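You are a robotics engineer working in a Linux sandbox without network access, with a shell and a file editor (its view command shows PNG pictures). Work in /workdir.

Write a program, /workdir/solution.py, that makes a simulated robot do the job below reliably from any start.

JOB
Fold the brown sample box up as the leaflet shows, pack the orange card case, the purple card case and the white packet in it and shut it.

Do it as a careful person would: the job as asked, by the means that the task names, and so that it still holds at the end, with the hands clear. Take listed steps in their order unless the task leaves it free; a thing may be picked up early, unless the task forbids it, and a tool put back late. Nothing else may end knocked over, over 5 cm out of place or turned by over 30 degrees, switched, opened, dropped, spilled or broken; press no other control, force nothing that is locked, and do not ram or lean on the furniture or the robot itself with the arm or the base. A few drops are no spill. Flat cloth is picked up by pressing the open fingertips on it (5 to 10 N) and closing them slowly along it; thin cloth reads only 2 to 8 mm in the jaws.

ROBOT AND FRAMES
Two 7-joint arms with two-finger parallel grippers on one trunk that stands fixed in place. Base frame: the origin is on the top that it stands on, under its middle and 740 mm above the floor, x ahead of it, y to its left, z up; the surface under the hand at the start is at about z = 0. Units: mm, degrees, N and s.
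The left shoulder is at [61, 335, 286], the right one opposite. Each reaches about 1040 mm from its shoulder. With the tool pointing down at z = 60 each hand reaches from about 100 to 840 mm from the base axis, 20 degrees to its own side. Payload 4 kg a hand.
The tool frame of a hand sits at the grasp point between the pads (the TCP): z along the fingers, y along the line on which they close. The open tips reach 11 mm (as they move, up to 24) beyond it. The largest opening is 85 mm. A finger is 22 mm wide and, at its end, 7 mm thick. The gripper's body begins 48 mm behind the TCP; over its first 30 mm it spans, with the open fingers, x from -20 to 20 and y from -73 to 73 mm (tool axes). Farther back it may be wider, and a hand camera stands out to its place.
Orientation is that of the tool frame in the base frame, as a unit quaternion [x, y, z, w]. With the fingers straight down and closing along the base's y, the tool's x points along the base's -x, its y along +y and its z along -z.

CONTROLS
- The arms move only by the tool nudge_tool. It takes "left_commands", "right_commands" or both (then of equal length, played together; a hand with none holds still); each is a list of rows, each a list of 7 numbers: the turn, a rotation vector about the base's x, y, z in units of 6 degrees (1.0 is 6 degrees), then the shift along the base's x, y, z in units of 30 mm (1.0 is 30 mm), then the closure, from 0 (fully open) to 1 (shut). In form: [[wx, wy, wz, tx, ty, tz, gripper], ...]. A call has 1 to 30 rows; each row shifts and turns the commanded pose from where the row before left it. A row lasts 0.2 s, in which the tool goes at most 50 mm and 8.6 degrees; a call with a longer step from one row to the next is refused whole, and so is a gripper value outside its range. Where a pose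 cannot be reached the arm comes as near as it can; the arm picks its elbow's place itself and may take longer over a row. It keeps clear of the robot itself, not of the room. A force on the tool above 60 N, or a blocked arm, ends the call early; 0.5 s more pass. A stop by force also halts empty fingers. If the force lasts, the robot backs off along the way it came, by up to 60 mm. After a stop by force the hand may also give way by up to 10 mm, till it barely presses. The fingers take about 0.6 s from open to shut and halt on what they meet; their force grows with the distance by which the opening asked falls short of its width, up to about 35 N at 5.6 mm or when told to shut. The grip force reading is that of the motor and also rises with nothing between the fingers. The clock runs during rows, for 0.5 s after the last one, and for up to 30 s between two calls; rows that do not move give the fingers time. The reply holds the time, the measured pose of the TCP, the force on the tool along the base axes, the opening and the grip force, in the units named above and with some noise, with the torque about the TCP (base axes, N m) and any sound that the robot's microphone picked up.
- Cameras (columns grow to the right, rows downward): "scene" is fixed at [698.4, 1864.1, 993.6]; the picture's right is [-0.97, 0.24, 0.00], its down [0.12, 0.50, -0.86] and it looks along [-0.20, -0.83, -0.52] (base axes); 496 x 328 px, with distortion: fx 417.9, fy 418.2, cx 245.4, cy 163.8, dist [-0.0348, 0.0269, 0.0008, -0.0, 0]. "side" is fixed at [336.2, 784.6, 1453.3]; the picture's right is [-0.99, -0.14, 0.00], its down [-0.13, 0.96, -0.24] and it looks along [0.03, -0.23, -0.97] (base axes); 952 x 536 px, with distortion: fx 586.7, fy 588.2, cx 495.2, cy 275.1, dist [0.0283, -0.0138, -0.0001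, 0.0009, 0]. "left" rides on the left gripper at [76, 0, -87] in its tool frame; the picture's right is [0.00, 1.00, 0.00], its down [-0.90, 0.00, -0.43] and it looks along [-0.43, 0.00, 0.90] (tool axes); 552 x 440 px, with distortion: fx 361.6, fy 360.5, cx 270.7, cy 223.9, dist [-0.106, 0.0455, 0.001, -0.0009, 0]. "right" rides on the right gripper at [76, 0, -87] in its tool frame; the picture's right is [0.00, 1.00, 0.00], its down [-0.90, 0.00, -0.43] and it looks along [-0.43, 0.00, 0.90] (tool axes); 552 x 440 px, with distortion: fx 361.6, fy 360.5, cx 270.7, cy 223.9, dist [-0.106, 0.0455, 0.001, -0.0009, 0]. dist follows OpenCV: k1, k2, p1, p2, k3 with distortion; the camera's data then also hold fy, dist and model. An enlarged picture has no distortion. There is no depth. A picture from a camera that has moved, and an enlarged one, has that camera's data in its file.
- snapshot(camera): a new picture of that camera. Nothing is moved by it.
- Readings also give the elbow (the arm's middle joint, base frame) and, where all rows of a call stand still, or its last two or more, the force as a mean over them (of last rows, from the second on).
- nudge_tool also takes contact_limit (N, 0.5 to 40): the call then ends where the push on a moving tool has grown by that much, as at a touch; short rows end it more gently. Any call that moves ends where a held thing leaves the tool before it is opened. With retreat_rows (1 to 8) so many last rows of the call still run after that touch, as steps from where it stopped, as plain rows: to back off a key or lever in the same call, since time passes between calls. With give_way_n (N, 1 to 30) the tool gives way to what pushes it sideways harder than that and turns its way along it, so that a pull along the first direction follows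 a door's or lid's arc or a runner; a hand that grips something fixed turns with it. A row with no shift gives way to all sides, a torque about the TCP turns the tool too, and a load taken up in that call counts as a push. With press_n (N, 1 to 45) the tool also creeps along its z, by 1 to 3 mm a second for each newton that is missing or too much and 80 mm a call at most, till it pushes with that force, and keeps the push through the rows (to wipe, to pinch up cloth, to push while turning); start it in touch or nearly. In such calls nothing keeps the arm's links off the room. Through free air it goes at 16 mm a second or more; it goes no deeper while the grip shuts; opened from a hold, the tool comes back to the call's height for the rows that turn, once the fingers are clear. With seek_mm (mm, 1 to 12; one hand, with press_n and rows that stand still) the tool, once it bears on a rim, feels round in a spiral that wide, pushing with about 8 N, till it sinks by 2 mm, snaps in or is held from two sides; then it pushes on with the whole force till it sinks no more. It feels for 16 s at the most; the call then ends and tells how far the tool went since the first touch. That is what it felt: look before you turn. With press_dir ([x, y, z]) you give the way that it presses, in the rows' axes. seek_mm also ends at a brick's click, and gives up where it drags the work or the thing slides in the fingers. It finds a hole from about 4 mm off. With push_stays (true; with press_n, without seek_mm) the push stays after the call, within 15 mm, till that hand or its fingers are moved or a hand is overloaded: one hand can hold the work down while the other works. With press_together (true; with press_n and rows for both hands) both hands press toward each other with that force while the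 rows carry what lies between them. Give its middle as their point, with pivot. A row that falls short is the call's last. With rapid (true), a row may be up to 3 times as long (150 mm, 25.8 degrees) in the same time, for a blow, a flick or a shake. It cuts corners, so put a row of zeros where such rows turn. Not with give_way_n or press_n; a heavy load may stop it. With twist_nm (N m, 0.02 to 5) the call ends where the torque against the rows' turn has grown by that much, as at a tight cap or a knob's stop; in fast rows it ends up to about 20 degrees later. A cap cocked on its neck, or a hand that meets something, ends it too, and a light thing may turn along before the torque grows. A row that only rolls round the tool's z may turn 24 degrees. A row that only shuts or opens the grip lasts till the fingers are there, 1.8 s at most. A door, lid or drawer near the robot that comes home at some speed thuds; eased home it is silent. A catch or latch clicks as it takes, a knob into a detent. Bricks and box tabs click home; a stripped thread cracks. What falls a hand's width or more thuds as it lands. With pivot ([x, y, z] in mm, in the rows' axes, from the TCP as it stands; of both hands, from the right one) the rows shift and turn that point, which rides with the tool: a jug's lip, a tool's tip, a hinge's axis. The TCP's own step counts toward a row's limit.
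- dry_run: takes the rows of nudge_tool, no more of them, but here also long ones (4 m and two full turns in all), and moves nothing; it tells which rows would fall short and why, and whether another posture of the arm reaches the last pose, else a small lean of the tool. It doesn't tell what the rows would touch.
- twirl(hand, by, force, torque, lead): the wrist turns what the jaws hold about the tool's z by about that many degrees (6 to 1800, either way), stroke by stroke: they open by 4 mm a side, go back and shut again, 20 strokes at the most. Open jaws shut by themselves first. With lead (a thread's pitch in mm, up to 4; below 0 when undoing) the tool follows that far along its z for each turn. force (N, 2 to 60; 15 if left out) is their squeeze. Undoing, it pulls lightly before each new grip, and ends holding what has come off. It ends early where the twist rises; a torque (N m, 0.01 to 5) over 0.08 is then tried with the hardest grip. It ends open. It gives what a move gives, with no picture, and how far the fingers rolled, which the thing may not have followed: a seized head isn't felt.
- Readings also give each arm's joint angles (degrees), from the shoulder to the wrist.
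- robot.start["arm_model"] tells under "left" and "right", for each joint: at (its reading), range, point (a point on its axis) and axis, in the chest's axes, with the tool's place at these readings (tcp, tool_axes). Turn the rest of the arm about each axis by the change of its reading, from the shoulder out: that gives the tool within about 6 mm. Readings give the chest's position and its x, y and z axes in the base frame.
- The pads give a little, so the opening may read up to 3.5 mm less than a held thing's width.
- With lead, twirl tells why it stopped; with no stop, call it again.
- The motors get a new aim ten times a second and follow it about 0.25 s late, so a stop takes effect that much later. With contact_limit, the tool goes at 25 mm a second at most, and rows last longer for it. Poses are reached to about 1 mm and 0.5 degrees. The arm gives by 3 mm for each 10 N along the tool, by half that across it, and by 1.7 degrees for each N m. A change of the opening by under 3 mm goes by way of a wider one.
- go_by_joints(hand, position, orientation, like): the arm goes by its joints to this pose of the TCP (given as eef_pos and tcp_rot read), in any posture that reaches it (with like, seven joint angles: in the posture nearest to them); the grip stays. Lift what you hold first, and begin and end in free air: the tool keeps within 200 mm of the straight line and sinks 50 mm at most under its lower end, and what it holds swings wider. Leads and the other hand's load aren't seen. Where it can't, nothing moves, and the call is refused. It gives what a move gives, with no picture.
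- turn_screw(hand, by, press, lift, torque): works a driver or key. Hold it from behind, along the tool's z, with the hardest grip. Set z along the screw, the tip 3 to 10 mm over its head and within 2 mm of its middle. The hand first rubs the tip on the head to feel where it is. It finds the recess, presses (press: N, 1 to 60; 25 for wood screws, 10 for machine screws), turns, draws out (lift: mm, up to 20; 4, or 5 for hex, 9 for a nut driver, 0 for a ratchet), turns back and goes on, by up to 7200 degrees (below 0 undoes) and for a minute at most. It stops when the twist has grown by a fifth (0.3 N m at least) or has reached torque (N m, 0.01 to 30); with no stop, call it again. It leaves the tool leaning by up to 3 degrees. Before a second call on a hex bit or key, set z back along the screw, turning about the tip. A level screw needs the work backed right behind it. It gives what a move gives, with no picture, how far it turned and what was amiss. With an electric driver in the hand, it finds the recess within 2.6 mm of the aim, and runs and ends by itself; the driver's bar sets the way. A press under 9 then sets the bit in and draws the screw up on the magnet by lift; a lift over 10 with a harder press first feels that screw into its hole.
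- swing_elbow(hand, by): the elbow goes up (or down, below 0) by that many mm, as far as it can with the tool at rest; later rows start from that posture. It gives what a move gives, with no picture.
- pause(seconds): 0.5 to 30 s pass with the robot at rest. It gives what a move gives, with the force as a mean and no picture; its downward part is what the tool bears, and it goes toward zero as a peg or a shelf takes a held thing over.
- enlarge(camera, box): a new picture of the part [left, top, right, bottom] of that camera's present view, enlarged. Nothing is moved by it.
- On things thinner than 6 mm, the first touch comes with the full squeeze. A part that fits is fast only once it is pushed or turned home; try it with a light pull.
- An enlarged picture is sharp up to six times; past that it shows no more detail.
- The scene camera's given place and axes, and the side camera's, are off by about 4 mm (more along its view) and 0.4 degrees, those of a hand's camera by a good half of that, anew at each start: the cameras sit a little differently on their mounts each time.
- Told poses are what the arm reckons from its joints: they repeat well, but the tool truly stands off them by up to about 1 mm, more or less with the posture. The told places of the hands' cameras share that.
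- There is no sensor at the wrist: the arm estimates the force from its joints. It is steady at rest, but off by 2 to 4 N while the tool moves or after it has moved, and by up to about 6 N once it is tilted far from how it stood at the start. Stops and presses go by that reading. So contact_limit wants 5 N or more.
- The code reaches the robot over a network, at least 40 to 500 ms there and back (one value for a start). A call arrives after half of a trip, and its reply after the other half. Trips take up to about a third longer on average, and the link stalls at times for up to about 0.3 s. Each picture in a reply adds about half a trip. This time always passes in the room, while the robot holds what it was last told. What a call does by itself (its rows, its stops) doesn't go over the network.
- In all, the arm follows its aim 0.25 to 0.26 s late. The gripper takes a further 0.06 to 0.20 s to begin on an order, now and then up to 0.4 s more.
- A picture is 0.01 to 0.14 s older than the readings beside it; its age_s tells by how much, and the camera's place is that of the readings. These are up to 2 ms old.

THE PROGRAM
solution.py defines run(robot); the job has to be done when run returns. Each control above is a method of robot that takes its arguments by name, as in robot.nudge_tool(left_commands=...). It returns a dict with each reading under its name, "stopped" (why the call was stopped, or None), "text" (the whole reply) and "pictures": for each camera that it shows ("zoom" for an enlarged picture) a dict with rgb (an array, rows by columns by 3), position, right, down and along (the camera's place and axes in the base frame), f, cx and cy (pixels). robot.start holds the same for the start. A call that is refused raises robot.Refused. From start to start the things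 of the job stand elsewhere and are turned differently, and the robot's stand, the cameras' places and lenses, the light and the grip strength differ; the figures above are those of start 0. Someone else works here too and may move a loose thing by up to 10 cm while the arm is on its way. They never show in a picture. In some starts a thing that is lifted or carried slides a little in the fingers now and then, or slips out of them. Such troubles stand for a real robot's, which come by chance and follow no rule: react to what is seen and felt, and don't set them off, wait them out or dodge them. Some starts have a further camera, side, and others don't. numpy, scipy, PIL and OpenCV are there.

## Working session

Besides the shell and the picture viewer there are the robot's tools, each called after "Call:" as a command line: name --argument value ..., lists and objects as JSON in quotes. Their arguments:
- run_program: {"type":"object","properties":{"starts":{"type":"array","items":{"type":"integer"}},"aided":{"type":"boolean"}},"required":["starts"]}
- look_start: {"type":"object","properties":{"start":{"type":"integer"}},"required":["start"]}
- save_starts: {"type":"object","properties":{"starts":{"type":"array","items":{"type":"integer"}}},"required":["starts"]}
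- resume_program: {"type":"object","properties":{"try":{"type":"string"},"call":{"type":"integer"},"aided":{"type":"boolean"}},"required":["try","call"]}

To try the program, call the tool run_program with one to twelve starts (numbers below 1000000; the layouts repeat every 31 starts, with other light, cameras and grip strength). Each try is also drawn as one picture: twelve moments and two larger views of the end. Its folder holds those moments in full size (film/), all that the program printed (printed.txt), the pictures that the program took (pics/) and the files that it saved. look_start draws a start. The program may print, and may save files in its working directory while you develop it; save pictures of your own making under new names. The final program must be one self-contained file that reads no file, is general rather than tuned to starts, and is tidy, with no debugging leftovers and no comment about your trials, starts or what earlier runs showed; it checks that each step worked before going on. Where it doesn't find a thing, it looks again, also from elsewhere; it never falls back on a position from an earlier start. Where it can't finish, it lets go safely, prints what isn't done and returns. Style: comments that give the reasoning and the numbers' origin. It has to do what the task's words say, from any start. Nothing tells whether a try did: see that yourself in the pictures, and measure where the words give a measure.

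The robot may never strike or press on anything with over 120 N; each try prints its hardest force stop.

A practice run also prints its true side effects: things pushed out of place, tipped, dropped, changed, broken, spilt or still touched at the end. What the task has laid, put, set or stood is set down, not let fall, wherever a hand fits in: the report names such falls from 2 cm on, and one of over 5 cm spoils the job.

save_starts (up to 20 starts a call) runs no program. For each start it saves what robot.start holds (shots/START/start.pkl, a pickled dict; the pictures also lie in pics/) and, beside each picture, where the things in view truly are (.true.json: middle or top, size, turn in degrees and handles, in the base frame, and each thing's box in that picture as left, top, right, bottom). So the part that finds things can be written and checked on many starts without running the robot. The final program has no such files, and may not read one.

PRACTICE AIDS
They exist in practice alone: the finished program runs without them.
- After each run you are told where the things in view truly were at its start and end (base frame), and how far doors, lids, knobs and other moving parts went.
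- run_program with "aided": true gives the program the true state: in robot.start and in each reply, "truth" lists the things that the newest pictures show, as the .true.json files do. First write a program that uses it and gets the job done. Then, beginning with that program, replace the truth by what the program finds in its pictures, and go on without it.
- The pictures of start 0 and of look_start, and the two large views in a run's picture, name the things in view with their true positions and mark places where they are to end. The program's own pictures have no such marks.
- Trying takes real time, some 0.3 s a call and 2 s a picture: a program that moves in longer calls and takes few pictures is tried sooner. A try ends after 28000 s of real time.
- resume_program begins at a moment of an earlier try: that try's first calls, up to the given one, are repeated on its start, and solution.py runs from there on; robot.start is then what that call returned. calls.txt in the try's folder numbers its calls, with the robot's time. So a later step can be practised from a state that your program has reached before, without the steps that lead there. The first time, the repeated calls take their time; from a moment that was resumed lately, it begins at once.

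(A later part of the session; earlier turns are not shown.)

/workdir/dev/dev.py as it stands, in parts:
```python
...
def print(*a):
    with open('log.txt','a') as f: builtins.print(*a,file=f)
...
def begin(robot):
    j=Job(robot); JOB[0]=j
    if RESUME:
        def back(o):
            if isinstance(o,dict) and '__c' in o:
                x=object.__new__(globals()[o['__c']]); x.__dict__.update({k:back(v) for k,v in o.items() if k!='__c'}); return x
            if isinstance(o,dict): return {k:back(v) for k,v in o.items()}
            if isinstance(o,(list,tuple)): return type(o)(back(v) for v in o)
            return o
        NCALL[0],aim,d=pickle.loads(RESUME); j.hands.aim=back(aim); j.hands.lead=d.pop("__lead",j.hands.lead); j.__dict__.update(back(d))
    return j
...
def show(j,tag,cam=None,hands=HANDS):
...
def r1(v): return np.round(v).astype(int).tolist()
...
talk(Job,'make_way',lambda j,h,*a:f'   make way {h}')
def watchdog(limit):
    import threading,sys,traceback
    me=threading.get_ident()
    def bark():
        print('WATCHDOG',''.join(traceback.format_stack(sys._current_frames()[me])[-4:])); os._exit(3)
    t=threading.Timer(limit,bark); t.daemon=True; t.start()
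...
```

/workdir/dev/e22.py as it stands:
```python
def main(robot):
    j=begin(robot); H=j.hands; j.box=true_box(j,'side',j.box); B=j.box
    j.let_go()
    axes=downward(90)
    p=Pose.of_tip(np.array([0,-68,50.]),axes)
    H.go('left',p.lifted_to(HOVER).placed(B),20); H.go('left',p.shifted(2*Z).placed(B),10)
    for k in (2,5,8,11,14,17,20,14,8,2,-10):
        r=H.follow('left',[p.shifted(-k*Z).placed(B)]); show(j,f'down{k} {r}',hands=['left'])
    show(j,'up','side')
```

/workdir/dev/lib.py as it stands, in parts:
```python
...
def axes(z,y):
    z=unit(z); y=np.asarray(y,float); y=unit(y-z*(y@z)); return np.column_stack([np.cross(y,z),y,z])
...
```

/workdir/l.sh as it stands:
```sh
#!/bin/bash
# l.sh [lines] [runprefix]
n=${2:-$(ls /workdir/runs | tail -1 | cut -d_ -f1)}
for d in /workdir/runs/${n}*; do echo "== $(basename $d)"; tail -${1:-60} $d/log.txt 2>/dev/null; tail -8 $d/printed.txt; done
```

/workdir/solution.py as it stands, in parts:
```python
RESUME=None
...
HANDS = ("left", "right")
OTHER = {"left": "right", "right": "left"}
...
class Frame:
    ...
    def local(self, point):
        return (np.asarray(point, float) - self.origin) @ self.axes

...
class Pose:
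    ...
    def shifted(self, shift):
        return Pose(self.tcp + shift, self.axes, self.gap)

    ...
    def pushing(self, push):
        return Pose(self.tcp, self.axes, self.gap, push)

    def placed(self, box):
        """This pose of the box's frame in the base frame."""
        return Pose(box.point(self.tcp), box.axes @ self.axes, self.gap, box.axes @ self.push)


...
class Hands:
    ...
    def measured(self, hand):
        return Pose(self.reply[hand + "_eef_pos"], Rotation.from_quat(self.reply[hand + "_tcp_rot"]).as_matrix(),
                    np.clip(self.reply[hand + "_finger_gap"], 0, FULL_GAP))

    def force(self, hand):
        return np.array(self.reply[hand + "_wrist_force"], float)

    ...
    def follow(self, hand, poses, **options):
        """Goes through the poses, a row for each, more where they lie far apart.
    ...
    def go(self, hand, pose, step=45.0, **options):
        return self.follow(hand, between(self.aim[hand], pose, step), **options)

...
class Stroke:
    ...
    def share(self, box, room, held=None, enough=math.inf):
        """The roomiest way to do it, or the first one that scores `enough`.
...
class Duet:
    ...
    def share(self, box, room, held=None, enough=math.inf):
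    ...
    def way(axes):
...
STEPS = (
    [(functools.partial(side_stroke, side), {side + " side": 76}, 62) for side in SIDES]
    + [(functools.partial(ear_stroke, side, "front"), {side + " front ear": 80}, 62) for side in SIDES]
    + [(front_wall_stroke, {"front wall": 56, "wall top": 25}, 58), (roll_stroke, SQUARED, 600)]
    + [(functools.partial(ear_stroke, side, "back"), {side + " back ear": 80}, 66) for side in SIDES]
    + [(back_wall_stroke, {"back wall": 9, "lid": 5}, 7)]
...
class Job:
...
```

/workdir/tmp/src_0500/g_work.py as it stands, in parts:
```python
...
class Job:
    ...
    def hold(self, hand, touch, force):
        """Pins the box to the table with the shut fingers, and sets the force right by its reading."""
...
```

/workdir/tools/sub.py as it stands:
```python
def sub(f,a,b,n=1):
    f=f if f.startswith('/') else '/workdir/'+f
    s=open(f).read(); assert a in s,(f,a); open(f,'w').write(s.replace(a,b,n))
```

```bash
cd /workdir && head -30 runs/055_start26/log.txt | cut -c1-200; sed -n 100,125p runs/055_start0/calls.txt | cut -c1-260; grep -l "blocked" runs/0*/log.txt | head -20; grep -h "blocked" runs/0[0-4]*/log.txt | cut -c1-250 | head -20
```

```text
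[2] == left side
[10] look t=21 d[-0.0, -0.1] -0.1 box [218.0, 77.0] y171.6 
[15] look t=24 d[0.0, 0.0] 0.0 box [218.0, 77.0] y171.6  held f[1, 0, 33]
[15]    plan 31 worker right cam -95 hold [55, 25, 5] z[-0.03, -0.24, -0.97] cpu 0
[21] look t=37 d[0.2, -0.2] 0.1 box [217.8, 77.2] y171.7 LS=72 LFE=-7 LBE=-7 held f[1, 0, 34]
[21] == right side
[21] -- slide to [448, -111] y178 by right at [-122, 0, 16]
[21] -- carry orange card case by right from [474, -4, 0] to [705, -270, 0] y-69 z[0.0, 0.0, -1.0]
[27] look t=74 d[-0.2, -0.0] 0.1 box [218.0, 77.2] y171.8 
[35] look t=82 d[0.0, 0.0] 0.0 box [218.0, 77.2] y171.8 
[42] look t=88 d[0.0, 0.0] 0.0 box [218.0, 77.2] y171.8 
[42] -- carry purple card case by right from [364, -264, 0] to [355, -515, 0] y-196 z[0.0, 0.5, -0.87]
[47] look t=92 d[0.0, 0.0] 0.0 box [218.0, 77.2] y171.8 
[55] look t=100 d[0.0, 0.0] 0.0 box [218.0, 77.2] y171.8 
   purple card case was [357.0, -506.0, 0.0] now [354.0, -516.0, 0.0] y164 tilt 0 z [0.0, 18.0]
[62] look t=106 d[0.0, 0.0] 0.0 box [218.0, 77.2] y171.8 
[62] -- carry white packet by right from [483, -217, 0] to [495, -515, 0] y-139 z[0.0, 0.0, -1.0]
[67] look t=111 d[0.0, 0.0] 0.0 box [218.0, 77.2] y171.8 
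[75] look t=119 d[0.0, 0.0] 0.0 box [218.0, 77.2] y171.8 
[82] look t=125 d[0.0, 0.0] 0.0 box [218.0, 77.2] y171.8 
[88] look t=132 d[0.0, 0.0] 0.0 box [218.0, 77.2] y171.8 
[96] look t=144 d[-0.5, 0.1] -0.3 box [448.0, -111.0] y178.2 
[102] look t=150 d[0.0, 0.0] 0.0 box [448.0, -111.0] y178.2 
[107] look t=153 d[0.0, 0.0] 0.0 box [448.0, -111.0] y178.2  held f[0, 0, 37]
[107]    plan 34 worker left cam 85 hold [-55, 25, 3] z[0.0, 0.0, -1.0] cpu 58
[113] look t=166 d[0.0, 0.0] 0.0 box [448.0, -111.0] y178.2  held f[-1, 0, 37]
[113] == right side
[119] look t=170 d[0.0, 0.0] 0.0 box [448.0, -111.0] y178.2  held f[-1, 0, 37]
[119]    plan 42 worker left cam 85 hold [-55, 25, 3] z[0.0, 0.0, -1.0] cpu 0
[125] look t=183 d[-0.4, -0.0] -0.1 box [448.4, -111.0] y178.1 RS=73 RFE=-9 RBE=-9 held f[-1, -1, 37]
100 123.2 s nudge_tool
101 123.3 s enlarge
102 123.5 s enlarge
103 123.7 s snapshot
104 123.9 s snapshot
105 126.9 s nudge_tool
106 128.3 s nudge_tool
107 128.4 s enlarge
108 128.6 s enlarge
109 128.8 s snapshot
110 129.0 s snapshot
111 130.2 s nudge_tool
112 131.2 s nudge_tool
113 131.3 s enlarge
114 131.5 s enlarge
115 131.7 s snapshot
116 131.8 s snapshot
117 134.9 s nudge_tool
118 136.3 s nudge_tool
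119 136.4 s enlarge
120 136.6 s enlarge
121 136.8 s snapshot
122 136.9 s snapshot
123 138.2 s nudge_tool
124 139.2 s nudge_tool
125 139.3 s enlarge
runs/017_start0/log.txt
runs/017_start7/log.txt
runs/021_start26/log.txt
runs/021_start28/log.txt
runs/039_start26/log.txt
runs/040_start26/log.txt
runs/055_start0/log.txt
runs/055_start26/log.txt
stopped (right hand): the arm was blocked; the commanded pose is now the measured one
stopped (left hand): the arm was blocked (forearm on something outside); the commanded pose is now the measured one
   TEXT 21 stopped in row 10 (right hand): the arm was blocked (forearm on something outside); the commanded pose is now the measured one
   TEXT 14 stopped in row 2 (right hand): the arm was blocked (forearm on something outside); the commanded pose is now the measured one
   TEXT 154 stopped in row 5 (right hand): the arm was blocked (upper arm on something outside); the commanded pose is now the measured one
   TEXT 222 stopped in row 6 (right hand): the arm was blocked (upper arm on something outside); the commanded pose is now the measured one
<run_path>.Trouble: the right hand was stopped on its way: stopped in row 6 (right hand): the arm was blocked (upper arm on something outside); the commanded pose is now the measured one
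```

View /workdir/runs/055_start0/film.png

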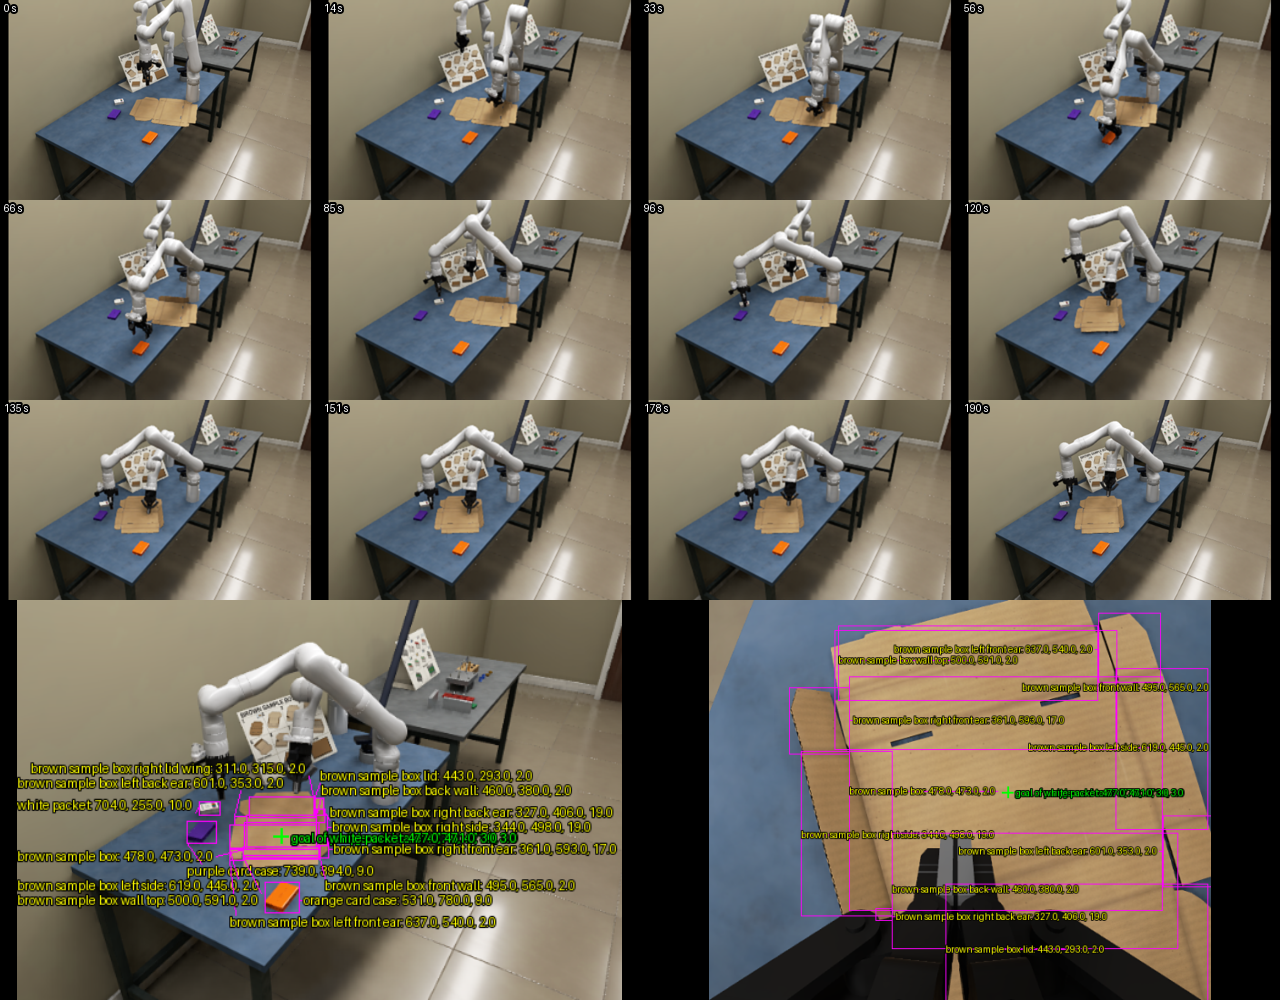

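```bash
cd /workdir && cat > b.sh <<'E'
#!/bin/bash
# build solution.py from src/, dev/dev.py and one experiment: b.sh exp.py [runprefix call]...
cd /workdir
python3 - "$@" <<'P'
import sys,glob
st={}
for r,c in zip(sys.argv[2::2],sys.argv[3::2]): st[(r,int(c))]=open(glob.glob(f'runs/{r}*')[0]+f'/state/{c}.pkl','rb').read()
src=''.join(open(f).read() for f in sorted(glob.glob('src/*.py')))
open('solution.py','w').write(f'RESUME={st!r}\n'+src+open('dev/dev.py').read()+open(sys.argv[1]).read())
P
python3 -m py_compile solution.py
E
python3 - <<'P'
import sys; sys.path.insert(0,'tools')
from sub import sub
sub('dev/dev.py',"        NCALL[0],aim,d=pickle.loads(RESUME); j.hands.aim","        key=min(RESUME,key=lambda k:sum(np.linalg.norm(pickle.loads(RESUME[k])[1][h]['tcp']-j.hands.aim[h].tcp) for h in HANDS)); j.key=key; print('resume',key)\n        NCALL[0],aim,d=pickle.loads(RESUME[key]); d.pop('key',0); j.hands.aim")
sub('dev/dev.py',"def watchdog(limit):",'''def trace(j,hand,way,n=2,start=0,end=None,cam='side'):
    H=j.hands; show(j,'ready',cam); way=[p.placed(j.box) for p in way][:end]
    if start: H.follow(hand,way[:start]); show(j,str(start),hands=[hand])
    for i in range(start,len(way),n):
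        r=H.follow(hand,way[i:i+n]); p=way[i:i+n][-1]
        show(j,f"{i+n} aim {j.box.local(p.tip).round(1).tolist()} p{r1(p.push@j.box.axes)} lead {np.linalg.norm(H.lead[hand]):.0f} {(r or '')[:60]}",hands=[hand])
        if r: return r
def watchdog(limit):''')
P
cat > dev/g1.py <<'P'
Job.look=true_look
def main(robot):
    j=begin(robot); H=j.hands
    if j.key[1]==92:
        p=STEPS[0][0](j.box.folds).share(j.box,j.room,j.held); trace(j,p.worker,p.legs[0],1,3,24)
    if j.key[1]==186:
        p=STEPS[5][0](j.box.folds).share(j.box,j.room,j.held); trace(j,p.worker,p.legs[0],2,4)
    if j.key[1]==104:
        p=STEPS[0][0](j.box.folds).share(j.box,j.room,j.held); h=OTHER[p.worker]; t=p.hold.placed(j.box); print(h,r1(p.hold.tip),p.hold.axes[:,2],H.reply[h+'_joint angles'])
        H.go(h,t.shifted(6*Z),25)
        for f in range(6,48,6):
            r=H.go(h,t.pushing(-f*Z),6); print(f,r,'lead',H.lead[h].round(1),'dev',(H.measured(h).tcp-t.tcp).round(1),H.force(h),H.reply[h+'_joint angles'])
            if r: print(H.reply['text']); break
P
./b.sh dev/g1.py 055_start3 92 055_start26 186 055_start0 104; grep -n "def on_edge\|def main" -A28 dev/e22.py | head -70
```

```text
1:def main(robot):
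2-    j=begin(robot); H=j.hands; j.box=true_box(j,'side',j.box); B=j.box
3-    j.let_go()
4-    axes=downward(90)
5-    p=Pose.of_tip(np.array([0,-68,50.]),axes)
6-    H.go('left',p.lifted_to(HOVER).placed(B),20); H.go('left',p.shifted(2*Z).placed(B),10)
7-    for k in (2,5,8,11,14,17,20,14,8,2,-10):
8-        r=H.follow('left',[p.shifted(-k*Z).placed(B)]); show(j,f'down{k} {r}',hands=['left'])
9-    show(j,'up','side')
```

Call:
resume_program --try "055_start3" --call 92 --aided true

```text
start 3: the program ran to its end; ended at 155 s after 23 calls; force stops 0; side effects: samples is still touched; picture: runs/056_start3/film.png
truly, at the start (base frame, mm): brown sample box middle [197.0, -139.0, 2.0], turned 168.0 degrees; orange card case middle [466.0, -113.0, 9.0], turned 131.0 degrees; brown sample box inside top [197.0, -141.0, 3.0], turned 168.0 degrees; purple card case middle [458.0, -284.0, 9.0], turned -84.0 degrees; white packet middle [272.0, -491.0, 10.0], turned 158.0 degrees; brown sample box left front ear middle [358.0, -74.0, 2.0], turned to -0.0 degrees (shut 90.0, open 0.0); brown sample box left side middle [339.0, -169.0, 2.0], turned to 0.0 degrees (shut 90.0, open 0.0); brown sample box left lid wing middle [290.0, -349.0, 2.0], turned to 0.0 degrees (shut 90.0, open 0.0); brown sample box inner wall middle [228.0, 3.0, 2.0], turned to -0.0 degrees (shut 90.0, open 0.0); brown sample box wall top middle [222.0, -21.0, 2.0], turned to -0.0 degrees (shut 90.0, open 0.0)
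truly, at the end (base frame, mm): brown sample box middle [354.0, -135.0, 2.0], turned -142.0 degrees; orange card case middle [705.0, -374.0, 9.0], turned 99.0 degrees; purple card case middle [530.0, -514.0, 9.0], turned -112.0 degrees; white packet middle [272.0, -491.0, 10.0], turned 158.0 degrees; brown sample box left side middle [467.0, -45.0, 2.0], turned to 0.0 degrees (shut 90.0, open 0.0); brown sample box right side middle [254.0, -215.0, 23.0], turned to 73.0 degrees (shut 90.0, open 0.0); brown sample box front wall middle [296.0, -61.0, 2.0], turned to 0.1 degrees (shut 90.0, open 0.0); brown sample box left back ear middle [525.0, -119.0, 2.0], turned to 0.2 degrees (shut 90.0, open 0.0); brown sample box right front ear middle [191.0, -142.0, 22.0], turned to -9.5 degrees (shut 90.0, open 0.0); brown sample box wall top middle [280.0, -41.0, 2.0], turned to -0.0 degrees (shut 90.0, open 0.0); brown sample box left front ear middle [407.0, 30.0, 2.0], turned to 0.1 degrees (shut 90.0, open 0.0); brown sample box inner wall middle [264.0, -21.0, 2.0], turned to -0.0 degrees (shut 90.0, open 0.0); brown sample box back wall middle [413.0, -209.0, 2.0], turned to 0.1 degrees (shut 90.0, open 0.0); brown sample box right back ear middle [309.0, -290.0, 22.0], turned to -9.5 degrees (shut 90.0, open 0.0); brown sample box left lid wing middle [575.0, -197.0, 2.0], turned to 0.0 degrees (shut 90.0, open 0.0); brown sample box lid middle [468.0, -278.0, 2.0], turned to -0.0 degrees (shut 90.0, open 0.0)
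truly, parts that move: brown sample box left front ear turns from 90 (shut) to 0 (open) degrees: -0 at the start, -0 to 0.1 on the way, 0.1 at the end; brown sample box left side turns from 90 (shut) to 0 (open) degrees: 0 at the start, 0 to 0.1 on the way, 0 at the end; brown sample box left lid wing turns from 90 (shut) to 0 (open) degrees: 0 at the start, 0 to 0 on the way, 0 at the end; brown sample box inner wall turns from 90 (shut) to 0 (open) degrees: -0 at the start, -0 to -0 on the way, -0 at the end; brown sample box wall top turns from 90 (shut) to 0 (open) degrees: -0 at the start, -0 to -0 on the way, -0 at the end; brown sample box front wall turns from 90 (shut) to 0 (open) degrees: -0 at the start, -0 to 0.1 on the way, 0.1 at the end; brown sample box back wall turns from 90 (shut) to 0 (open) degrees: -0 at the start, -0 to 0.1 on the way, 0.1 at the end; brown sample box right side turns from 90 (shut) to 0 (open) degrees: 0 at the start, 0 to 89.9 on the way, 73 at the end
```

Call:
resume_program --try "055_start26" --call 186 --aided true

```text
start 26: the program ran to its end; ended at 275 s after 17 calls; force stops 0; side effects: samples inner is still touched; samples lid is still touched; picture: runs/057_start26/film.png
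truly, at the start (base frame, mm): brown sample box middle [218.0, 77.0, 2.0], turned 172.0 degrees; orange card case middle [474.0, -4.0, 9.0], turned -36.0 degrees; brown sample box inside top [218.0, 75.0, 3.0], turned 172.0 degrees; purple card case middle [364.0, -264.0, 9.0], turned -152.0 degrees; white packet middle [483.0, -217.0, 10.0], turned -101.0 degrees; brown sample box left front ear middle [374.0, 152.0, 2.0], turned to -0.0 degrees (shut 90.0, open 0.0); brown sample box left side middle [361.0, 56.0, 2.0], turned to 0.0 degrees (shut 90.0, open 0.0); brown sample box left back ear middle [347.0, -36.0, 2.0], turned to 0.0 degrees (shut 90.0, open 0.0); brown sample box front wall middle [231.0, 170.0, 2.0], turned to -0.0 degrees (shut 90.0, open 0.0); brown sample box wall top middle [235.0, 196.0, 2.0], turned to -0.0 degrees (shut 90.0, open 0.0); brown sample box inner wall middle [239.0, 221.0, 2.0], turned to -0.0 degrees (shut 90.0, open 0.0); brown sample box left lid wing middle [324.0, -127.0, 2.0], turned to 0.0 degrees (shut 90.0, open 0.0); brown sample box back wall middle [204.0, -16.0, 2.0], turned to -0.0 degrees (shut 90.0, open 0.0); brown sample box lid flap middle [179.0, -188.0, 2.0], turned to 0.0 degrees (shut 90.0, open 0.0); brown sample box lid middle [191.0, -104.0, 2.0], turned to -0.0 degrees (shut 90.0, open 0.0); brown sample box right front ear middle [89.0, 194.0, 2.0], turned to -0.0 degrees (shut 90.0, open 0.0)
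truly, at the end (base frame, mm): brown sample box middle [447.0, -112.0, 2.0], turned 179.0 degrees; orange card case middle [704.0, -271.0, 9.0], turned -69.0 degrees; brown sample box inside top [447.0, -114.0, 3.0], turned 179.0 degrees; purple card case middle [354.0, -516.0, 9.0], turned 164.0 degrees; white packet middle [494.0, -514.0, 10.0], turned -139.0 degrees; brown sample box lid middle [443.0, -295.0, 2.0], turned to 0.0 degrees (shut 90.0, open 0.0); brown sample box inner wall middle [448.0, -66.0, 45.0], turned to 15.3 degrees (shut 90.0, open 0.0); brown sample box wall top middle [449.0, -41.0, 47.0], turned to 84.7 degrees (shut 90.0, open 0.0); brown sample box front wall middle [449.0, -39.0, 24.0], turned to 86.5 degrees (shut 90.0, open 0.0); brown sample box lid flap middle [441.0, -380.0, 2.0], turned to 0.2 degrees (shut 90.0, open 0.0); brown sample box back wall middle [445.0, -206.0, 2.0], turned to -0.0 degrees (shut 90.0, open 0.0); brown sample box right front ear middle [352.0, -55.0, 24.0], turned to 119.2 degrees (shut 90.0, open 0.0); brown sample box left front ear middle [544.0, -60.0, 23.0], turned to 119.7 degrees (shut 90.0, open 0.0); brown sample box right side middle [326.0, -109.0, 24.0], turned to 91.3 degrees (shut 90.0, open 0.0); brown sample box left side middle [568.0, -115.0, 24.0], turned to 91.3 degrees (shut 90.0, open 0.0); brown sample box left lid wing middle [577.0, -301.0, 2.0], turned to 0.3 degrees (shut 90.0, open 0.0)
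truly, parts that move: brown sample box left front ear turns from 90 (shut) to 0 (open) degrees: -0 at the start, -7.2 to 126.5 on the way, 119.7 at the end; brown sample box left side turns from 90 (shut) to 0 (open) degrees: 0 at the start, 0 to 91.9 on the way, 91.3 at the end; brown sample box left back ear turns from 90 (shut) to 0 (open) degrees: 0 at the start, -7.2 to 0.1 on the way, -7.2 at the end; brown sample box front wall turns from 90 (shut) to 0 (open) degrees: -0 at the start, -0.1 to 87.2 on the way, 86.5 at the end; brown sample box wall top turns from 90 (shut) to 0 (open) degrees: -0 at the start, -0 to 87 on the way, 84.7 at the end; brown sample box inner wall turns from 90 (shut) to 0 (open) degrees: -0 at the start, -0 to 18.4 on the way, 15.3 at the end; brown sample box left lid wing turns from 90 (shut) to 0 (open) degrees: 0 at the start, 0 to 0.3 on the way, 0.3 at the end; brown sample box back wall turns from 90 (shut) to 0 (open) degrees: -0 at the start, -0.1 to 0.3 on the way, -0 at the end
```

Call:
resume_program --try "055_start0" --call 104 --aided true

```text
start 0: the program ran to its end; ended at 130 s after 6 calls; force stops 0; side effects: samples is still touched; picture: runs/058_start0/film.png
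truly, at the start (base frame, mm): brown sample box middle [246.0, 448.0, 2.0], turned -115.0 degrees; orange card case middle [462.0, 703.0, 9.0], turned 139.0 degrees; brown sample box inside top [247.0, 447.0, 3.0], turned -115.0 degrees; purple card case middle [647.0, 402.0, 9.0], turned -30.0 degrees; white packet middle [598.0, 247.0, 10.0], turned -86.0 degrees; leaflet middle [349.0, -71.0, 133.0], turned -148.0 degrees; brown sample box left lid wing middle [471.0, 492.0, 2.0], turned to 0.0 degrees (shut 90.0, open 0.0); brown sample box lid middle [412.0, 371.0, 2.0], turned to -0.0 degrees (shut 90.0, open 0.0); brown sample box left back ear middle [391.0, 540.0, 2.0], turned to 0.0 degrees (shut 90.0, open 0.0); brown sample box back wall middle [331.0, 409.0, 2.0], turned to -0.0 degrees (shut 90.0, open 0.0); brown sample box lid flap middle [489.0, 336.0, 2.0], turned to 0.0 degrees (shut 90.0, open 0.0); brown sample box left side middle [306.0, 579.0, 2.0], turned to 0.0 degrees (shut 90.0, open 0.0); brown sample box right lid wing middle [358.0, 248.0, 2.0], turned to 0.0 degrees (shut 90.0, open 0.0); brown sample box right back ear middle [270.0, 278.0, 2.0], turned to 0.0 degrees (shut 90.0, open 0.0); brown sample box left front ear middle [218.0, 619.0, 2.0], turned to -0.0 degrees (shut 90.0, open 0.0); brown sample box front wall middle [160.0, 488.0, 2.0], turned to -0.0 degrees (shut 90.0, open 0.0)
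truly, at the end (base frame, mm): brown sample box middle [478.0, 471.0, 2.0], turned 169.0 degrees; orange card case middle [531.0, 780.0, 9.0], turned 140.0 degrees; brown sample box inside top [478.0, 469.0, 3.0], turned 169.0 degrees; purple card case middle [739.0, 394.0, 9.0], turned -31.0 degrees; white packet middle [704.0, 255.0, 10.0], turned -84.0 degrees; brown sample box back wall middle [460.0, 378.0, 2.0], turned to 0.0 degrees (shut 90.0, open 0.0); brown sample box right side middle [346.0, 497.0, 19.0], turned to 52.1 degrees (shut 90.0, open 0.0); brown sample box right back ear middle [328.0, 405.0, 19.0], turned to 0.0 degrees (shut 90.0, open 0.0); brown sample box left side middle [620.0, 442.0, 2.0], turned to 0.1 degrees (shut 90.0, open 0.0); brown sample box left back ear middle [601.0, 351.0, 2.0], turned to 1.3 degrees (shut 90.0, open 0.0); brown sample box left front ear middle [639.0, 537.0, 2.0], turned to 0.8 degrees (shut 90.0, open 0.0); brown sample box front wall middle [497.0, 563.0, 2.0], turned to 0.4 degrees (shut 90.0, open 0.0); brown sample box right front ear middle [363.0, 592.0, 18.0], turned to -5.4 degrees (shut 90.0, open 0.0); brown sample box lid middle [443.0, 291.0, 2.0], turned to 0.0 degrees (shut 90.0, open 0.0); brown sample box right lid wing middle [311.0, 314.0, 2.0], turned to 0.1 degrees (shut 90.0, open 0.0); brown sample box wall top middle [502.0, 588.0, 2.0], turned to -0.0 degrees (shut 90.0, open 0.0)
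truly, parts that move: brown sample box left lid wing turns from 90 (shut) to 0 (open) degrees: 0 at the start, 0 to 0.2 on the way, 0.2 at the end; brown sample box lid turns from 90 (shut) to 0 (open) degrees: -0 at the start, -0.6 to 1.2 on the way, 0 at the end; brown sample box left back ear turns from 90 (shut) to 0 (open) degrees: 0 at the start, 0 to 1.4 on the way, 1.3 at the end; brown sample box back wall turns from 90 (shut) to 0 (open) degrees: -0 at the start, -1.5 to 1.3 on the way, 0 at the end; brown sample box lid flap turns from 90 (shut) to 0 (open) degrees: 0 at the start, 0 to 0 on the way, 0 at the end; brown sample box left side turns from 90 (shut) to 0 (open) degrees: 0 at the start, 0 to 0.1 on the way, 0.1 at the end; brown sample box right lid wing turns from 90 (shut) to 0 (open) degrees: 0 at the start, 0 to 0.1 on the way, 0.1 at the end; brown sample box right back ear turns from 90 (shut) to 0 (open) degrees: 0 at the start, 0 to 0 on the way, 0 at the end
```

```bash
cd /workdir; for n in 056 057 058; do ./l.sh 50 $n | cut -c1-230; done
```

```text
== 056_start3
resume ('055_start3', 92)
[93] ready t=136 box [354.6, -134.8] y-141.6 RS=73 RFE=-10 RBE=-10 | l [55.3, -26.8, 3.0] f[1, -2, 42] | r [-185.1, -0.4, 74.6] f[0, 2, 2]
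[94] 3 d[0.0, 0.0] 0.0  | r [-185.9, 0.4, 12.1] f[0, 2, 4]
[95] 4 aim [-185.3, -0.0, 7.8] p[0, 0, 0] lead 0  d[0.0, 0.0] 0.0  | r [-185.5, 0.4, 7.9] f[1, 3, 4]
[96] 5 aim [-185.3, -0.0, 3.6] p[0, 0, 0] lead 0  d[0.0, 0.0] 0.0  | r [-185.4, 0.5, 4.0] f[1, 3, 4]
[97] 6 aim [-185.3, -0.0, -0.6] p[0, 0, 0] lead 0  d[0.0, 0.0] 0.0  | r [-185.8, 0.4, -0.8] f[0, 2, 4]
[98] 7 aim [-185.3, -0.0, -0.6] p[0, 0, 0] lead 0  d[0.0, 0.0] 0.0  | r [-186.0, 0.4, -0.5] f[0, 2, 4]
[99] 8 aim [-183.5, -0.0, -0.6] p[3, 0, 0] lead 2  d[0.0, 0.0] 0.0  | r [-183.2, 0.3, -1.4] f[-3, 1, 3]
[100] 9 aim [-181.8, -0.0, -0.6] p[6, 0, 0] lead 5  d[0.0, 0.0] 0.0  | r [-183.1, 0.2, -1.3] f[-9, 2, 2]
[101] 10 aim [-180.0, -0.0, -0.6] p[9, 0, 0] lead 7  d[0.0, 0.0] 0.0  | r [-183.1, 0.3, -1.2] f[-14, 1, 0]
[102] 11 aim [-178.3, -0.0, -0.6] p[12, 0, 0] lead 10  d[0.0, 0.0] 0.0  | r [-183.2, 0.1, -0.9] f[-19, 2, -1]
[103] 12 aim [-178.3, -0.0, -0.6] p[12, 0, 0] lead 10  d[0.0, 0.0] 0.0  | r [-183.2, 0.1, -0.8] f[-19, 2, 3]
[104] 13 aim [-178.3, -0.0, 1.4] p[12, 0, 0] lead 9  d[0.0, 0.0] 0.0  | r [-183.0, 0.3, -0.7] f[-22, 1, 0]
[105] 14 aim [-178.3, 0.0, 2.8] p[12, 0, 1] lead 9  d[0.0, 0.0] 0.0  | r [-183.0, 0.3, -0.3] f[-20, 1, 0]
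[106] 15 aim [-178.1, 0.0, 4.1] p[12, 0, 1] lead 9  d[0.0, 0.0] 0.0  | r [-182.6, -0.3, 0.7] f[-23, 1, -6]
[107] 16 aim [-177.9, -0.0, 5.5] p[12, 0, 1] lead 8  d[0.3, 0.0] 0.1  | r [-171.4, -0.6, 4.8] f[0, 3, 4]
[108] 17 aim [-177.9, -0.0, 5.5] p[12, 0, 1] lead 8  d[0.3, 0.0] 0.1  | r [-171.1, -0.6, 4.6] f[0, 3, 5]
[109] 18 aim [-177.4, -0.0, 5.0] p[12, 0, 1] lead 8  d[0.3, 0.0] 0.1  | r [-170.4, -0.6, 4.2] f[0, 3, 6]
[110] 19 aim [-177.4, -0.0, 5.0] p[12, 0, 1] lead 8  d[0.3, 0.0] 0.1  | r [-169.6, -0.9, 4.3] f[2, 3, 6]
[111] 20 aim [-177.9, -0.0, 5.5] p[12, 0, 1] lead 8  d[0.3, 0.0] 0.1  | r [-169.9, -0.7, 4.2] f[0, 2, 7]
[112] 21 aim [-177.1, 0.0, 9.9] p[13, 0, 2] lead 8  d[0.3, 0.0] 0.1  | r [-168.9, -0.8, 7.3] f[-1, 2, 4]
[113] 22 aim [-175.8, 0.0, 14.2] p[12, 0, 1] lead 8  d[0.3, 0.0] 0.1  | r [-168.1, -1.1, 12.2] f[0, 3, 3]
[114] 23 aim [-174.1, -0.0, 18.2] p[10, 0, 0] lead 7  d[0.3, 0.0] 0.1  | r [-167.4, -0.7, 15.4] f[1, 3, 2]
[115] 24 aim [-171.9, -0.0, 21.7] p[9, 0, -1] lead 7  d[0.3, 0.0] 0.1  | r [-165.8, -0.2, 19.6] f[-1, 5, 5]
== 057_start26
resume ('055_start26', 186)
[187] ready t=256 box [447.3, -112.3] y178.8 FW=53 WT=14 LFE=80 LBE=-7 RFE=79 | l [-0.2, -118.8, 108.4] f[1, 0, 2] | r [1.5, 185.3, 4.1] f[1, 1, 43]
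[188] 4 d[0.0, 0.0] 0.0  | l [1.0, -119.6, 83.8] f[0, -1, 4]
[189] 6 aim [-0.0, -119.4, 82.4] p[0, 2, -11] lead 7  d[0.0, 0.0] 0.0 FW=46 WT=19 IW=4 | l [1.2, -122.1, 80.4] f[-1, -5, 10]
[190] 8 aim [-0.0, -107.1, 86.3] p[0, 5, -11] lead 7  d[0.0, 0.0] 0.0 FW=50 WT=27 IW=8 | l [1.2, -107.2, 85.3] f[0, -5, 10]
[191] 10 aim [-0.0, -89.8, 89.2] p[0, 5, -10] lead 7  d[0.0, 0.0] 0.0 FW=59 WT=31 IW=10 | l [1.1, -88.3, 89.4] f[-1, -3, 12]
[192] 12 aim [0.0, -72.7, 87.9] p[0, 4, -9] lead 6  d[0.0, 0.0] 0.0 FW=68 WT=35 IW=12 | l [1.4, -70.1, 89.3] f[1, -1, 11]
[193] 14 aim [-0.0, -56.9, 82.7] p[0, 3, -9] lead 6  d[0.0, 0.0] 0.0 FW=74 WT=44 LFE=87 RFE=87 | l [1.2, -53.9, 84.0] f[-1, 0, 9]
[194] 16 aim [0.0, -43.2, 74.1] p[0, 2, -8] lead 6  d[-0.0, -0.1] -0.2 FW=79 WT=56 LFE=100 LBE=0 RS=64 RFE=100 | l [1.5, -40.6, 75.0] f[-1, 1, 8]
[195] 18 aim [-0.0, -34.0, 62.7] p[0, 0, -8] lead 6  d[-0.0, -0.1] -0.2 FW=84 WT=66 LFE=115 RS=71 RFE=115 | l [1.6, -30.8, 64.3] f[0, 3, 9]
[196] 20 aim [0.0, -28.6, 49.6] p[0, -2, -8] lead 7  d[-0.1, -0.1] -0.2 FW=87 WT=77 LS=83 LFE=126 RS=83 RFE=127 | l [1.5, -25.4, 52.1] f[-1, 7, 12]
[197] 22 aim [-0.0, -27.0, 42.7] p[0, -2, -12] lead 10  d[-0.1, -0.1] -0.2 FW=86 WT=87 LS=92 LFE=124 RS=92 RFE=123 | l [1.6, -26.2, 44.7] f[0, 1, 16]
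[198] 24 aim [0.0, -26.3, 41.6] p[0, -2, -20] lead 16  d[-0.1, -0.1] -0.2  | l [1.6, -26.3, 44.4] f[2, 0, 25]
[199] 26 aim [-0.0, -26.0, 40.7] p[0, -5, -26] lead 22  d[-0.1, -0.1] -0.2  | l [1.6, -26.3, 44.2] f[1, 2, 32]
[200] 28 aim [-0.0, -26.0, 40.0] p[0, -11, -31] lead 28  d[-0.1, -0.1] -0.2 IW=14 | l [1.6, -26.3, 43.8] f[2, 8, 38]
[201] 30 aim [-0.0, -26.5, 39.0] p[0, -16, -34] lead 33  d[-0.1, -0.1] -0.2 WT=85 IW=16 | l [1.6, -26.5, 43.6] f[2, 12, 44]
[202] 32 aim [-0.0, -28.2, 35.7] p[0, -19, -31] lead 34  d[-0.1, -0.1] -0.2 WT=84 IW=18 | l [1.6, -26.6, 43.5] f[3, 17, 46]
   TEXT 203 stopped in row 2 (left hand): the arm was blocked; the commanded pose is now the measured one
[203] 34 aim [0.0, -29.3, 33.3] p[0, -23, -29] lead 0 stopped in row 2 (left hand): the arm was blocked; the comma d[0.3, -0.3] -0.3 FW=86 WT=85 IW=15 LFE=120 RS=91 RFE=119 | l [1.7, -26.2, 44.5] f[0, -1, 5]
== 058_start0
resume ('055_start0', 104)
right [55, 25, 8] [-0.12181743 -0.45339173 -0.88294759] [71.4, 72.3, 28.1, 27.8, -29.8, 55.2, 6.1]
6 None lead [-0.7 -2.6 -7.9] dev [-0.2 -0.7 -0. ] [-1.5 -3.7  5.3] [71.9, 75.3, 25.8, 33.8, -30.4, 45.8, 8.6]
12 None lead [ -1.5  -5.2 -15.8] dev [-0.4 -0.9 -0.2] [-1.3 -2.9 11.4] [72.1, 74.8, 25.3, 35.5, -30.5, 44.1, 9.4]
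18 None lead [ -2.3  -7.8 -23.8] dev [-0.5 -1.2 -0.3] [-0.4 -1.7 18.2] [72.2, 74.2, 24.9, 37.2, -30.7, 42.4, 10.1]
24 None lead [ -3.2 -10.5 -31.8] dev [-0.9 -1.5 -0.3] [-0.3 -3.7 25.5] [72.4, 73.9, 24.6, 38.4, -30.8, 41.2, 10.5]
   TEXT 110 stopped in row 1 (right hand): the arm was blocked; the commanded pose is now the measured one
30 stopped in row 1 (right hand): the arm was blocked; the commanded pose is now the measured one lead [0. 0. 0.] dev [-1.5 -1.2  0.3] [-0.9 -1.2  0.4] [72.4, 73.3, 23.7, 39.9, -30.5, 39.5, 11.0]
clock: 130.0
left_eef_pos: [660.7, 433.6, 98.3]
left_tcp_rot: [1.0, -0.026, 0.003, 0.002]
left_wrist_force: [1.6, -0.3, -1.2]
left_ft_torque: [0.01, 0.08, 0.03]
left_finger_gap: 0.0
left_gripper_force: 24.3
left_joint angles: [-16.7, 52.2, -14.4, 65.3, 12.4, 63.6, 5.3]
left_elbow: [376.0, 431.0, 544.9]
right_eef_pos: [413.8, 445.3, 29.1]
right_tcp_rot: [0.818, 0.509, 0.225, -0.143]
right_wrist_force: [-0.9, -1.2, 0.4]
right_ft_torque: [0.17, -0.22, 0.16]
right_finger_gap: 0.0
right_gripper_force: 24.7
right_joint angles: [72.4, 73.3, 23.7, 39.9, -30.5, 39.5, 11.0]
right_elbow: [187.0, 53.1, 404.9]
right joints allow a turn about the tool's z of: [190.0, -190.0]
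chest position: [-0.1, 0.1, 285.8]
chest axes: [[1.0, 0.0, 0.0], [0.0, 1.0, 0.0], [0.0, 0.0, 1.0]]
stops so far: 1
stopped in row 1 (right hand): the arm was blocked; the commanded pose is now the measured one
```

```bash
cd /workdir && grep -l "aim \[-\?17[0-9]" runs/0*/log.txt; for f in $(grep -l "aim \[-\?17[0-9]" runs/0[2-4]*/log.txt | head -4); do echo $f; grep -m14 "plan\|aim \[-\?1[78][0-9]" $f | cut -c1-170; done; ls runs/056_start3/film runs/056_start3/pics
```

```text
runs/020_start28/log.txt
runs/056_start3/log.txt
runs/020_start28/log.txt
   plan 29 worker left cam -180 hold [-15.0, 25.0, 6.0] roll 1 lean [24.0, 14.0]
[10] 9 aim [-173.6, 0.0, -0.6]  t=24 box [239.0, -80.8] y117.0  | l [-177.4, -0.5, 1.0] f[-8, -2, 1]
runs/056_start3/film:
00_0s.png
01_15s.png
02_31s.png
03_39s.png
04_77s.png
05_88s.png
06_100s.png
07_111s.png
08_125s.png
09_132s.png
10_147s.png
11_155s.png

runs/056_start3/pics:
109_right.json
109_right.png
110_side.json
110_side.png
```

View /workdir/runs/056_start3/film.png

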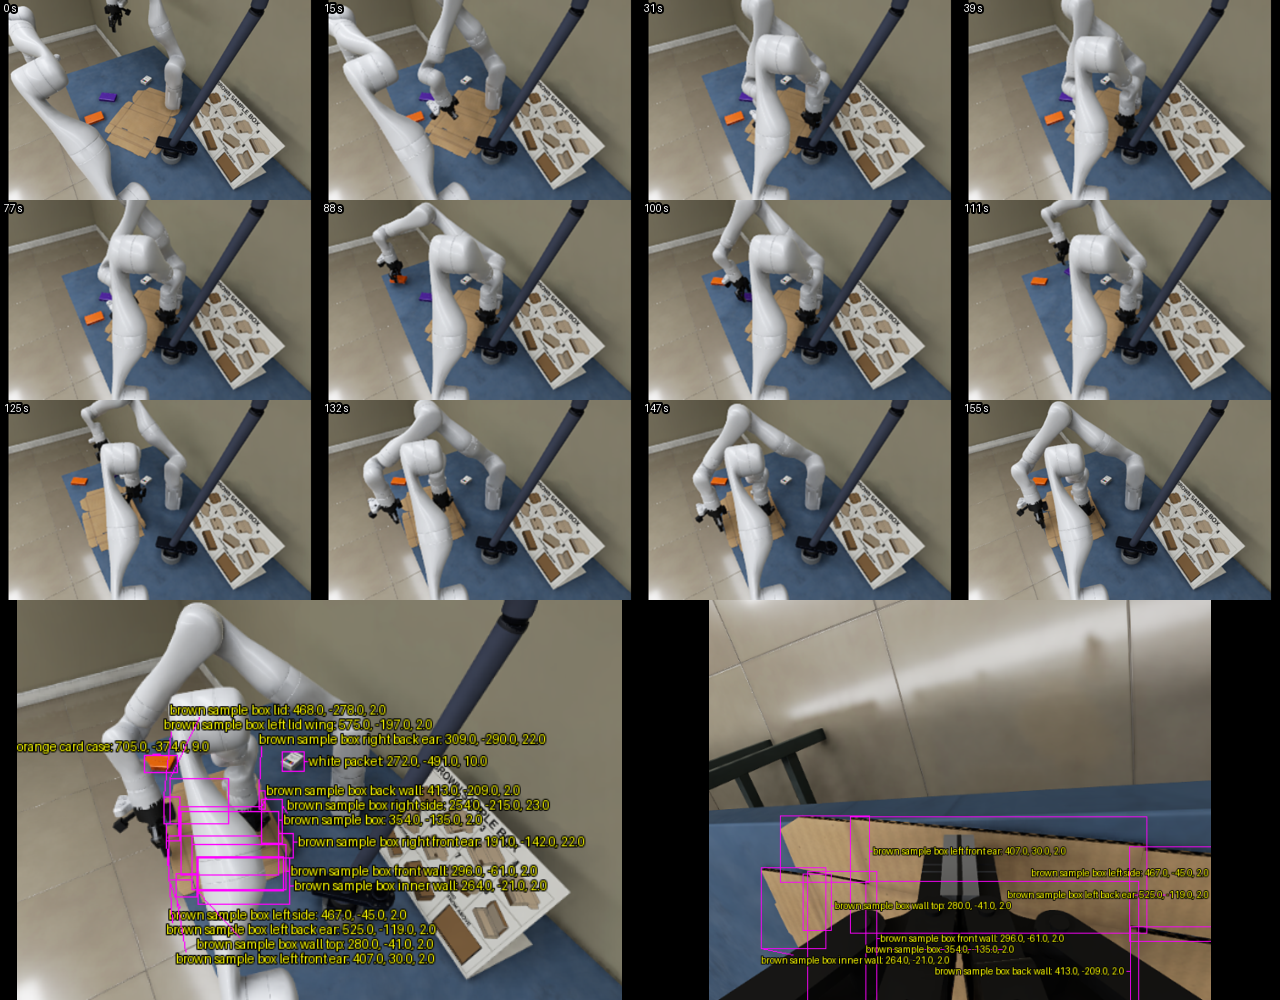

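```bash
cd /workdir
for r in 032 036; do echo "== $r"; cut -c1-170 runs/${r}_start26/log.txt | head -42; done
```

```text
== 032
   plan 31 worker left cam 90 hold [-70.0, 55.0, 6.0] roll 7 lean [-14.0, 3.0]
[109] ready t=212 box [428.6, -91.2] y175.5 FW=56 WT=25 LS=72 LFE=80 LBE=-7 RS=77 RFE=84 | l [24.9, -107.0, 112.1] f[0, 0, 1] | r [-70.8, 54.0, 4.4] f[0, 0, 31]
[110] 2 d[-0.2, -0.2] -0.0  | l [24.2, -106.6, 90.4] f[0, 0, 1]
[111] 4 aim [25.0, -106.9, 84.9]  d[-0.2, -0.0] 0.0 FW=53 WT=28 | l [24.3, -107.4, 87.1] f[2, -2, 6]
[112] 6 aim [25.0, -98.1, 83.2]  d[-0.2, -0.0] 0.0 FW=50 WT=40 IW=6 | l [24.4, -98.5, 85.7] f[1, -3, 8]
[113] 8 aim [25.0, -82.0, 84.3]  d[-0.2, -0.0] 0.0 FW=57 WT=46 IW=8 | l [24.1, -81.9, 86.9] f[1, -2, 8]
[114] 10 aim [25.0, -64.3, 82.4]  d[-0.2, -0.0] 0.0 FW=66 WT=50 IW=9 LFE=80 | l [24.1, -63.7, 85.0] f[2, -1, 8]
[115] 12 aim [25.0, -47.9, 76.6]  d[-0.2, -0.0] 0.0 FW=78 WT=52 IW=10 LFE=90 RFE=86 | l [24.2, -46.0, 80.0] f[2, 1, 7]
[116] 14 aim [25.0, -35.5, 66.7]  d[-0.2, -0.0] 0.0 FW=85 WT=57 IW=12 LS=74 LFE=103 RS=78 RFE=97 | l [23.9, -33.1, 70.7] f[1, 3, 8]
[117] 16 aim [25.0, -31.7, 53.9]  d[-0.4, -0.0] -0.0 FW=86 WT=70 IW=13 LS=80 LFE=111 RS=83 RFE=102 | l [23.6, -28.3, 58.8] f[1, 3, 8]
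[118] 18 aim [25.0, -31.2, 40.2]  d[-0.4, -0.0] -0.0 FW=86 WT=88 LS=91 LFE=109 RS=90 RFE=100 | l [23.7, -28.4, 45.4] f[0, 1, 8]
[119] 20 aim [25.0, -32.1, 30.8]  d[-0.4, -0.0] -0.0 WT=90 LS=92 RS=90 | l [23.8, -28.4, 43.8] f[4, -2, 24]
[120] 22 aim [25.0, -34.3, 21.0]  d[-0.4, -0.0] -0.0 IW=14 | l [23.7, -28.3, 43.3] f[9, -2, 40]
[121] end t=224 box [428.8, -91.4] y175.5 FW=86 WT=89 IW=15 LS=92 LFE=108 LBE=-7 RS=91 RFE=100 RBE=-22 | l [23.7, -28.3, 43.3] f[9, -2, 40] | r [-70.9, 54.1, 4.4] f[0, 0,
== 036
   plan 28 worker left cam 90 hold [0.0, 140.0, 9.0] roll 7 lean [9.0, 26.0]
[108] ready t=212 box [428.3, -91.3] y175.6 FW=56 WT=25 LFE=80 LBE=-7 RBE=-22 | l [-0.2, -107.1, 111.8] f[2, -1, 0] | r [1.3, 140.1, 6.9] f[2, -1, 47]
[109] 12 d[0.1, -0.1] 0.1 FW=75 WT=54 IW=11 LFE=87 LBE=0 RFE=85 | l [-0.7, -47.6, 79.5] f[1, 0, 10]
[110] 14 aim [-0.0, -37.5, 66.1]  d[0.1, -0.1] 0.1 FW=82 WT=61 IW=12 LFE=101 RFE=95 | l [-0.6, -35.3, 70.6] f[0, 0, 8]
[111] 16 aim [-0.0, -31.2, 53.7]  d[0.0, 0.0] 0.0 FW=85 WT=72 IW=13 LS=81 LFE=111 RS=83 RFE=102 RBE=0 | l [-0.8, -27.9, 58.1] f[0, 1, 8]
[112] 18 aim [0.0, -28.1, 40.7]  d[0.0, 0.0] 0.0 FW=86 WT=87 LS=91 RS=90 RFE=102 | l [-1.0, -25.8, 44.2] f[1, 3, 6]
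[113] 20 aim [-0.0, -31.7, 26.7]  d[0.0, 0.0] 0.0 WT=88 IW=15 LS=92 RS=90 | l [-0.7, -25.5, 41.3] f[4, 2, 26]
[114] 22 aim [-0.0, -35.4, 22.8]  d[0.0, 0.0] 0.0 WT=86 IW=18 LFE=110 | l [-0.9, -25.6, 40.7] f[4, 8, 28]
[115] 24 aim [-0.0, -39.0, 19.0]  d[0.0, 0.0] 0.0 WT=84 IW=21 LFE=109 | l [-0.8, -25.9, 39.8] f[4, 11, 32]
[116] 26 aim [0.0, -44.0, 15.3]  d[0.0, 0.0] 0.0 WT=80 IW=28 LFE=108 RFE=100 | l [-0.9, -26.4, 39.1] f[4, 15, 34]
[117] 28 aim [-0.0, -49.3, 12.5]  d[0.0, 0.0] 0.0 FW=90 WT=49 IW=73 LFE=106 RS=85 RFE=93 | l [-1.0, -28.7, 33.7] f[3, 19, 29]
[118] 30 aim [-0.0, -56.3, 11.5]  d[0.0, 0.0] 0.0 FW=91 WT=43 IW=82 LFE=105 RFE=94 | l [-1.0, -29.4, 32.6] f[3, 28, 27]
[119] 32 aim [-0.0, -60.3, 11.5]  d[0.1, -1.0] 0.0 FW=89 WT=71 IW=102 BW=-1 LID=1 LS=88 LFE=90 RS=88 RFE=90 | l [0.8, -50.1, 12.9] f[0, 11, 1]
[120] 34 aim [0.0, -64.3, 11.5]  d[0.1, -1.0] 0.0 IW=103 | l [0.8, -50.4, 13.3] f[0, 15, 1]
[121] 36 aim [0.0, -68.3, 11.5]  d[0.1, -1.6] 0.2 IW=110 | l [0.8, -54.7, 13.1] f[1, 18, 1]
[122] 38 aim [0.0, -72.3, 11.5]  d[0.1, -1.8] 0.0  | l [1.0, -54.9, 13.7] f[0, 21, 0]
[123] 40 aim [0.0, -76.3, 11.5]  d[0.6, -2.6] 0.3  | l [1.8, -55.8, 13.1] f[1, 25, -1]
[124] 42 aim [0.0, -78.3, 11.5]  d[0.7, -3.8] 0.4  | l [2.4, -56.9, 13.3] f[2, 28, 0]
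[125] end t=230 box [428.0, -87.6] y176.0 FW=90 WT=71 IW=110 LID=2 LS=88 LFE=90 RS=88 RFE=90 | l [2.4, -56.9, 13.3] f[2, 28, 0] | r [1.1, 137.1, 6.8] f[1, -6, 46]
```

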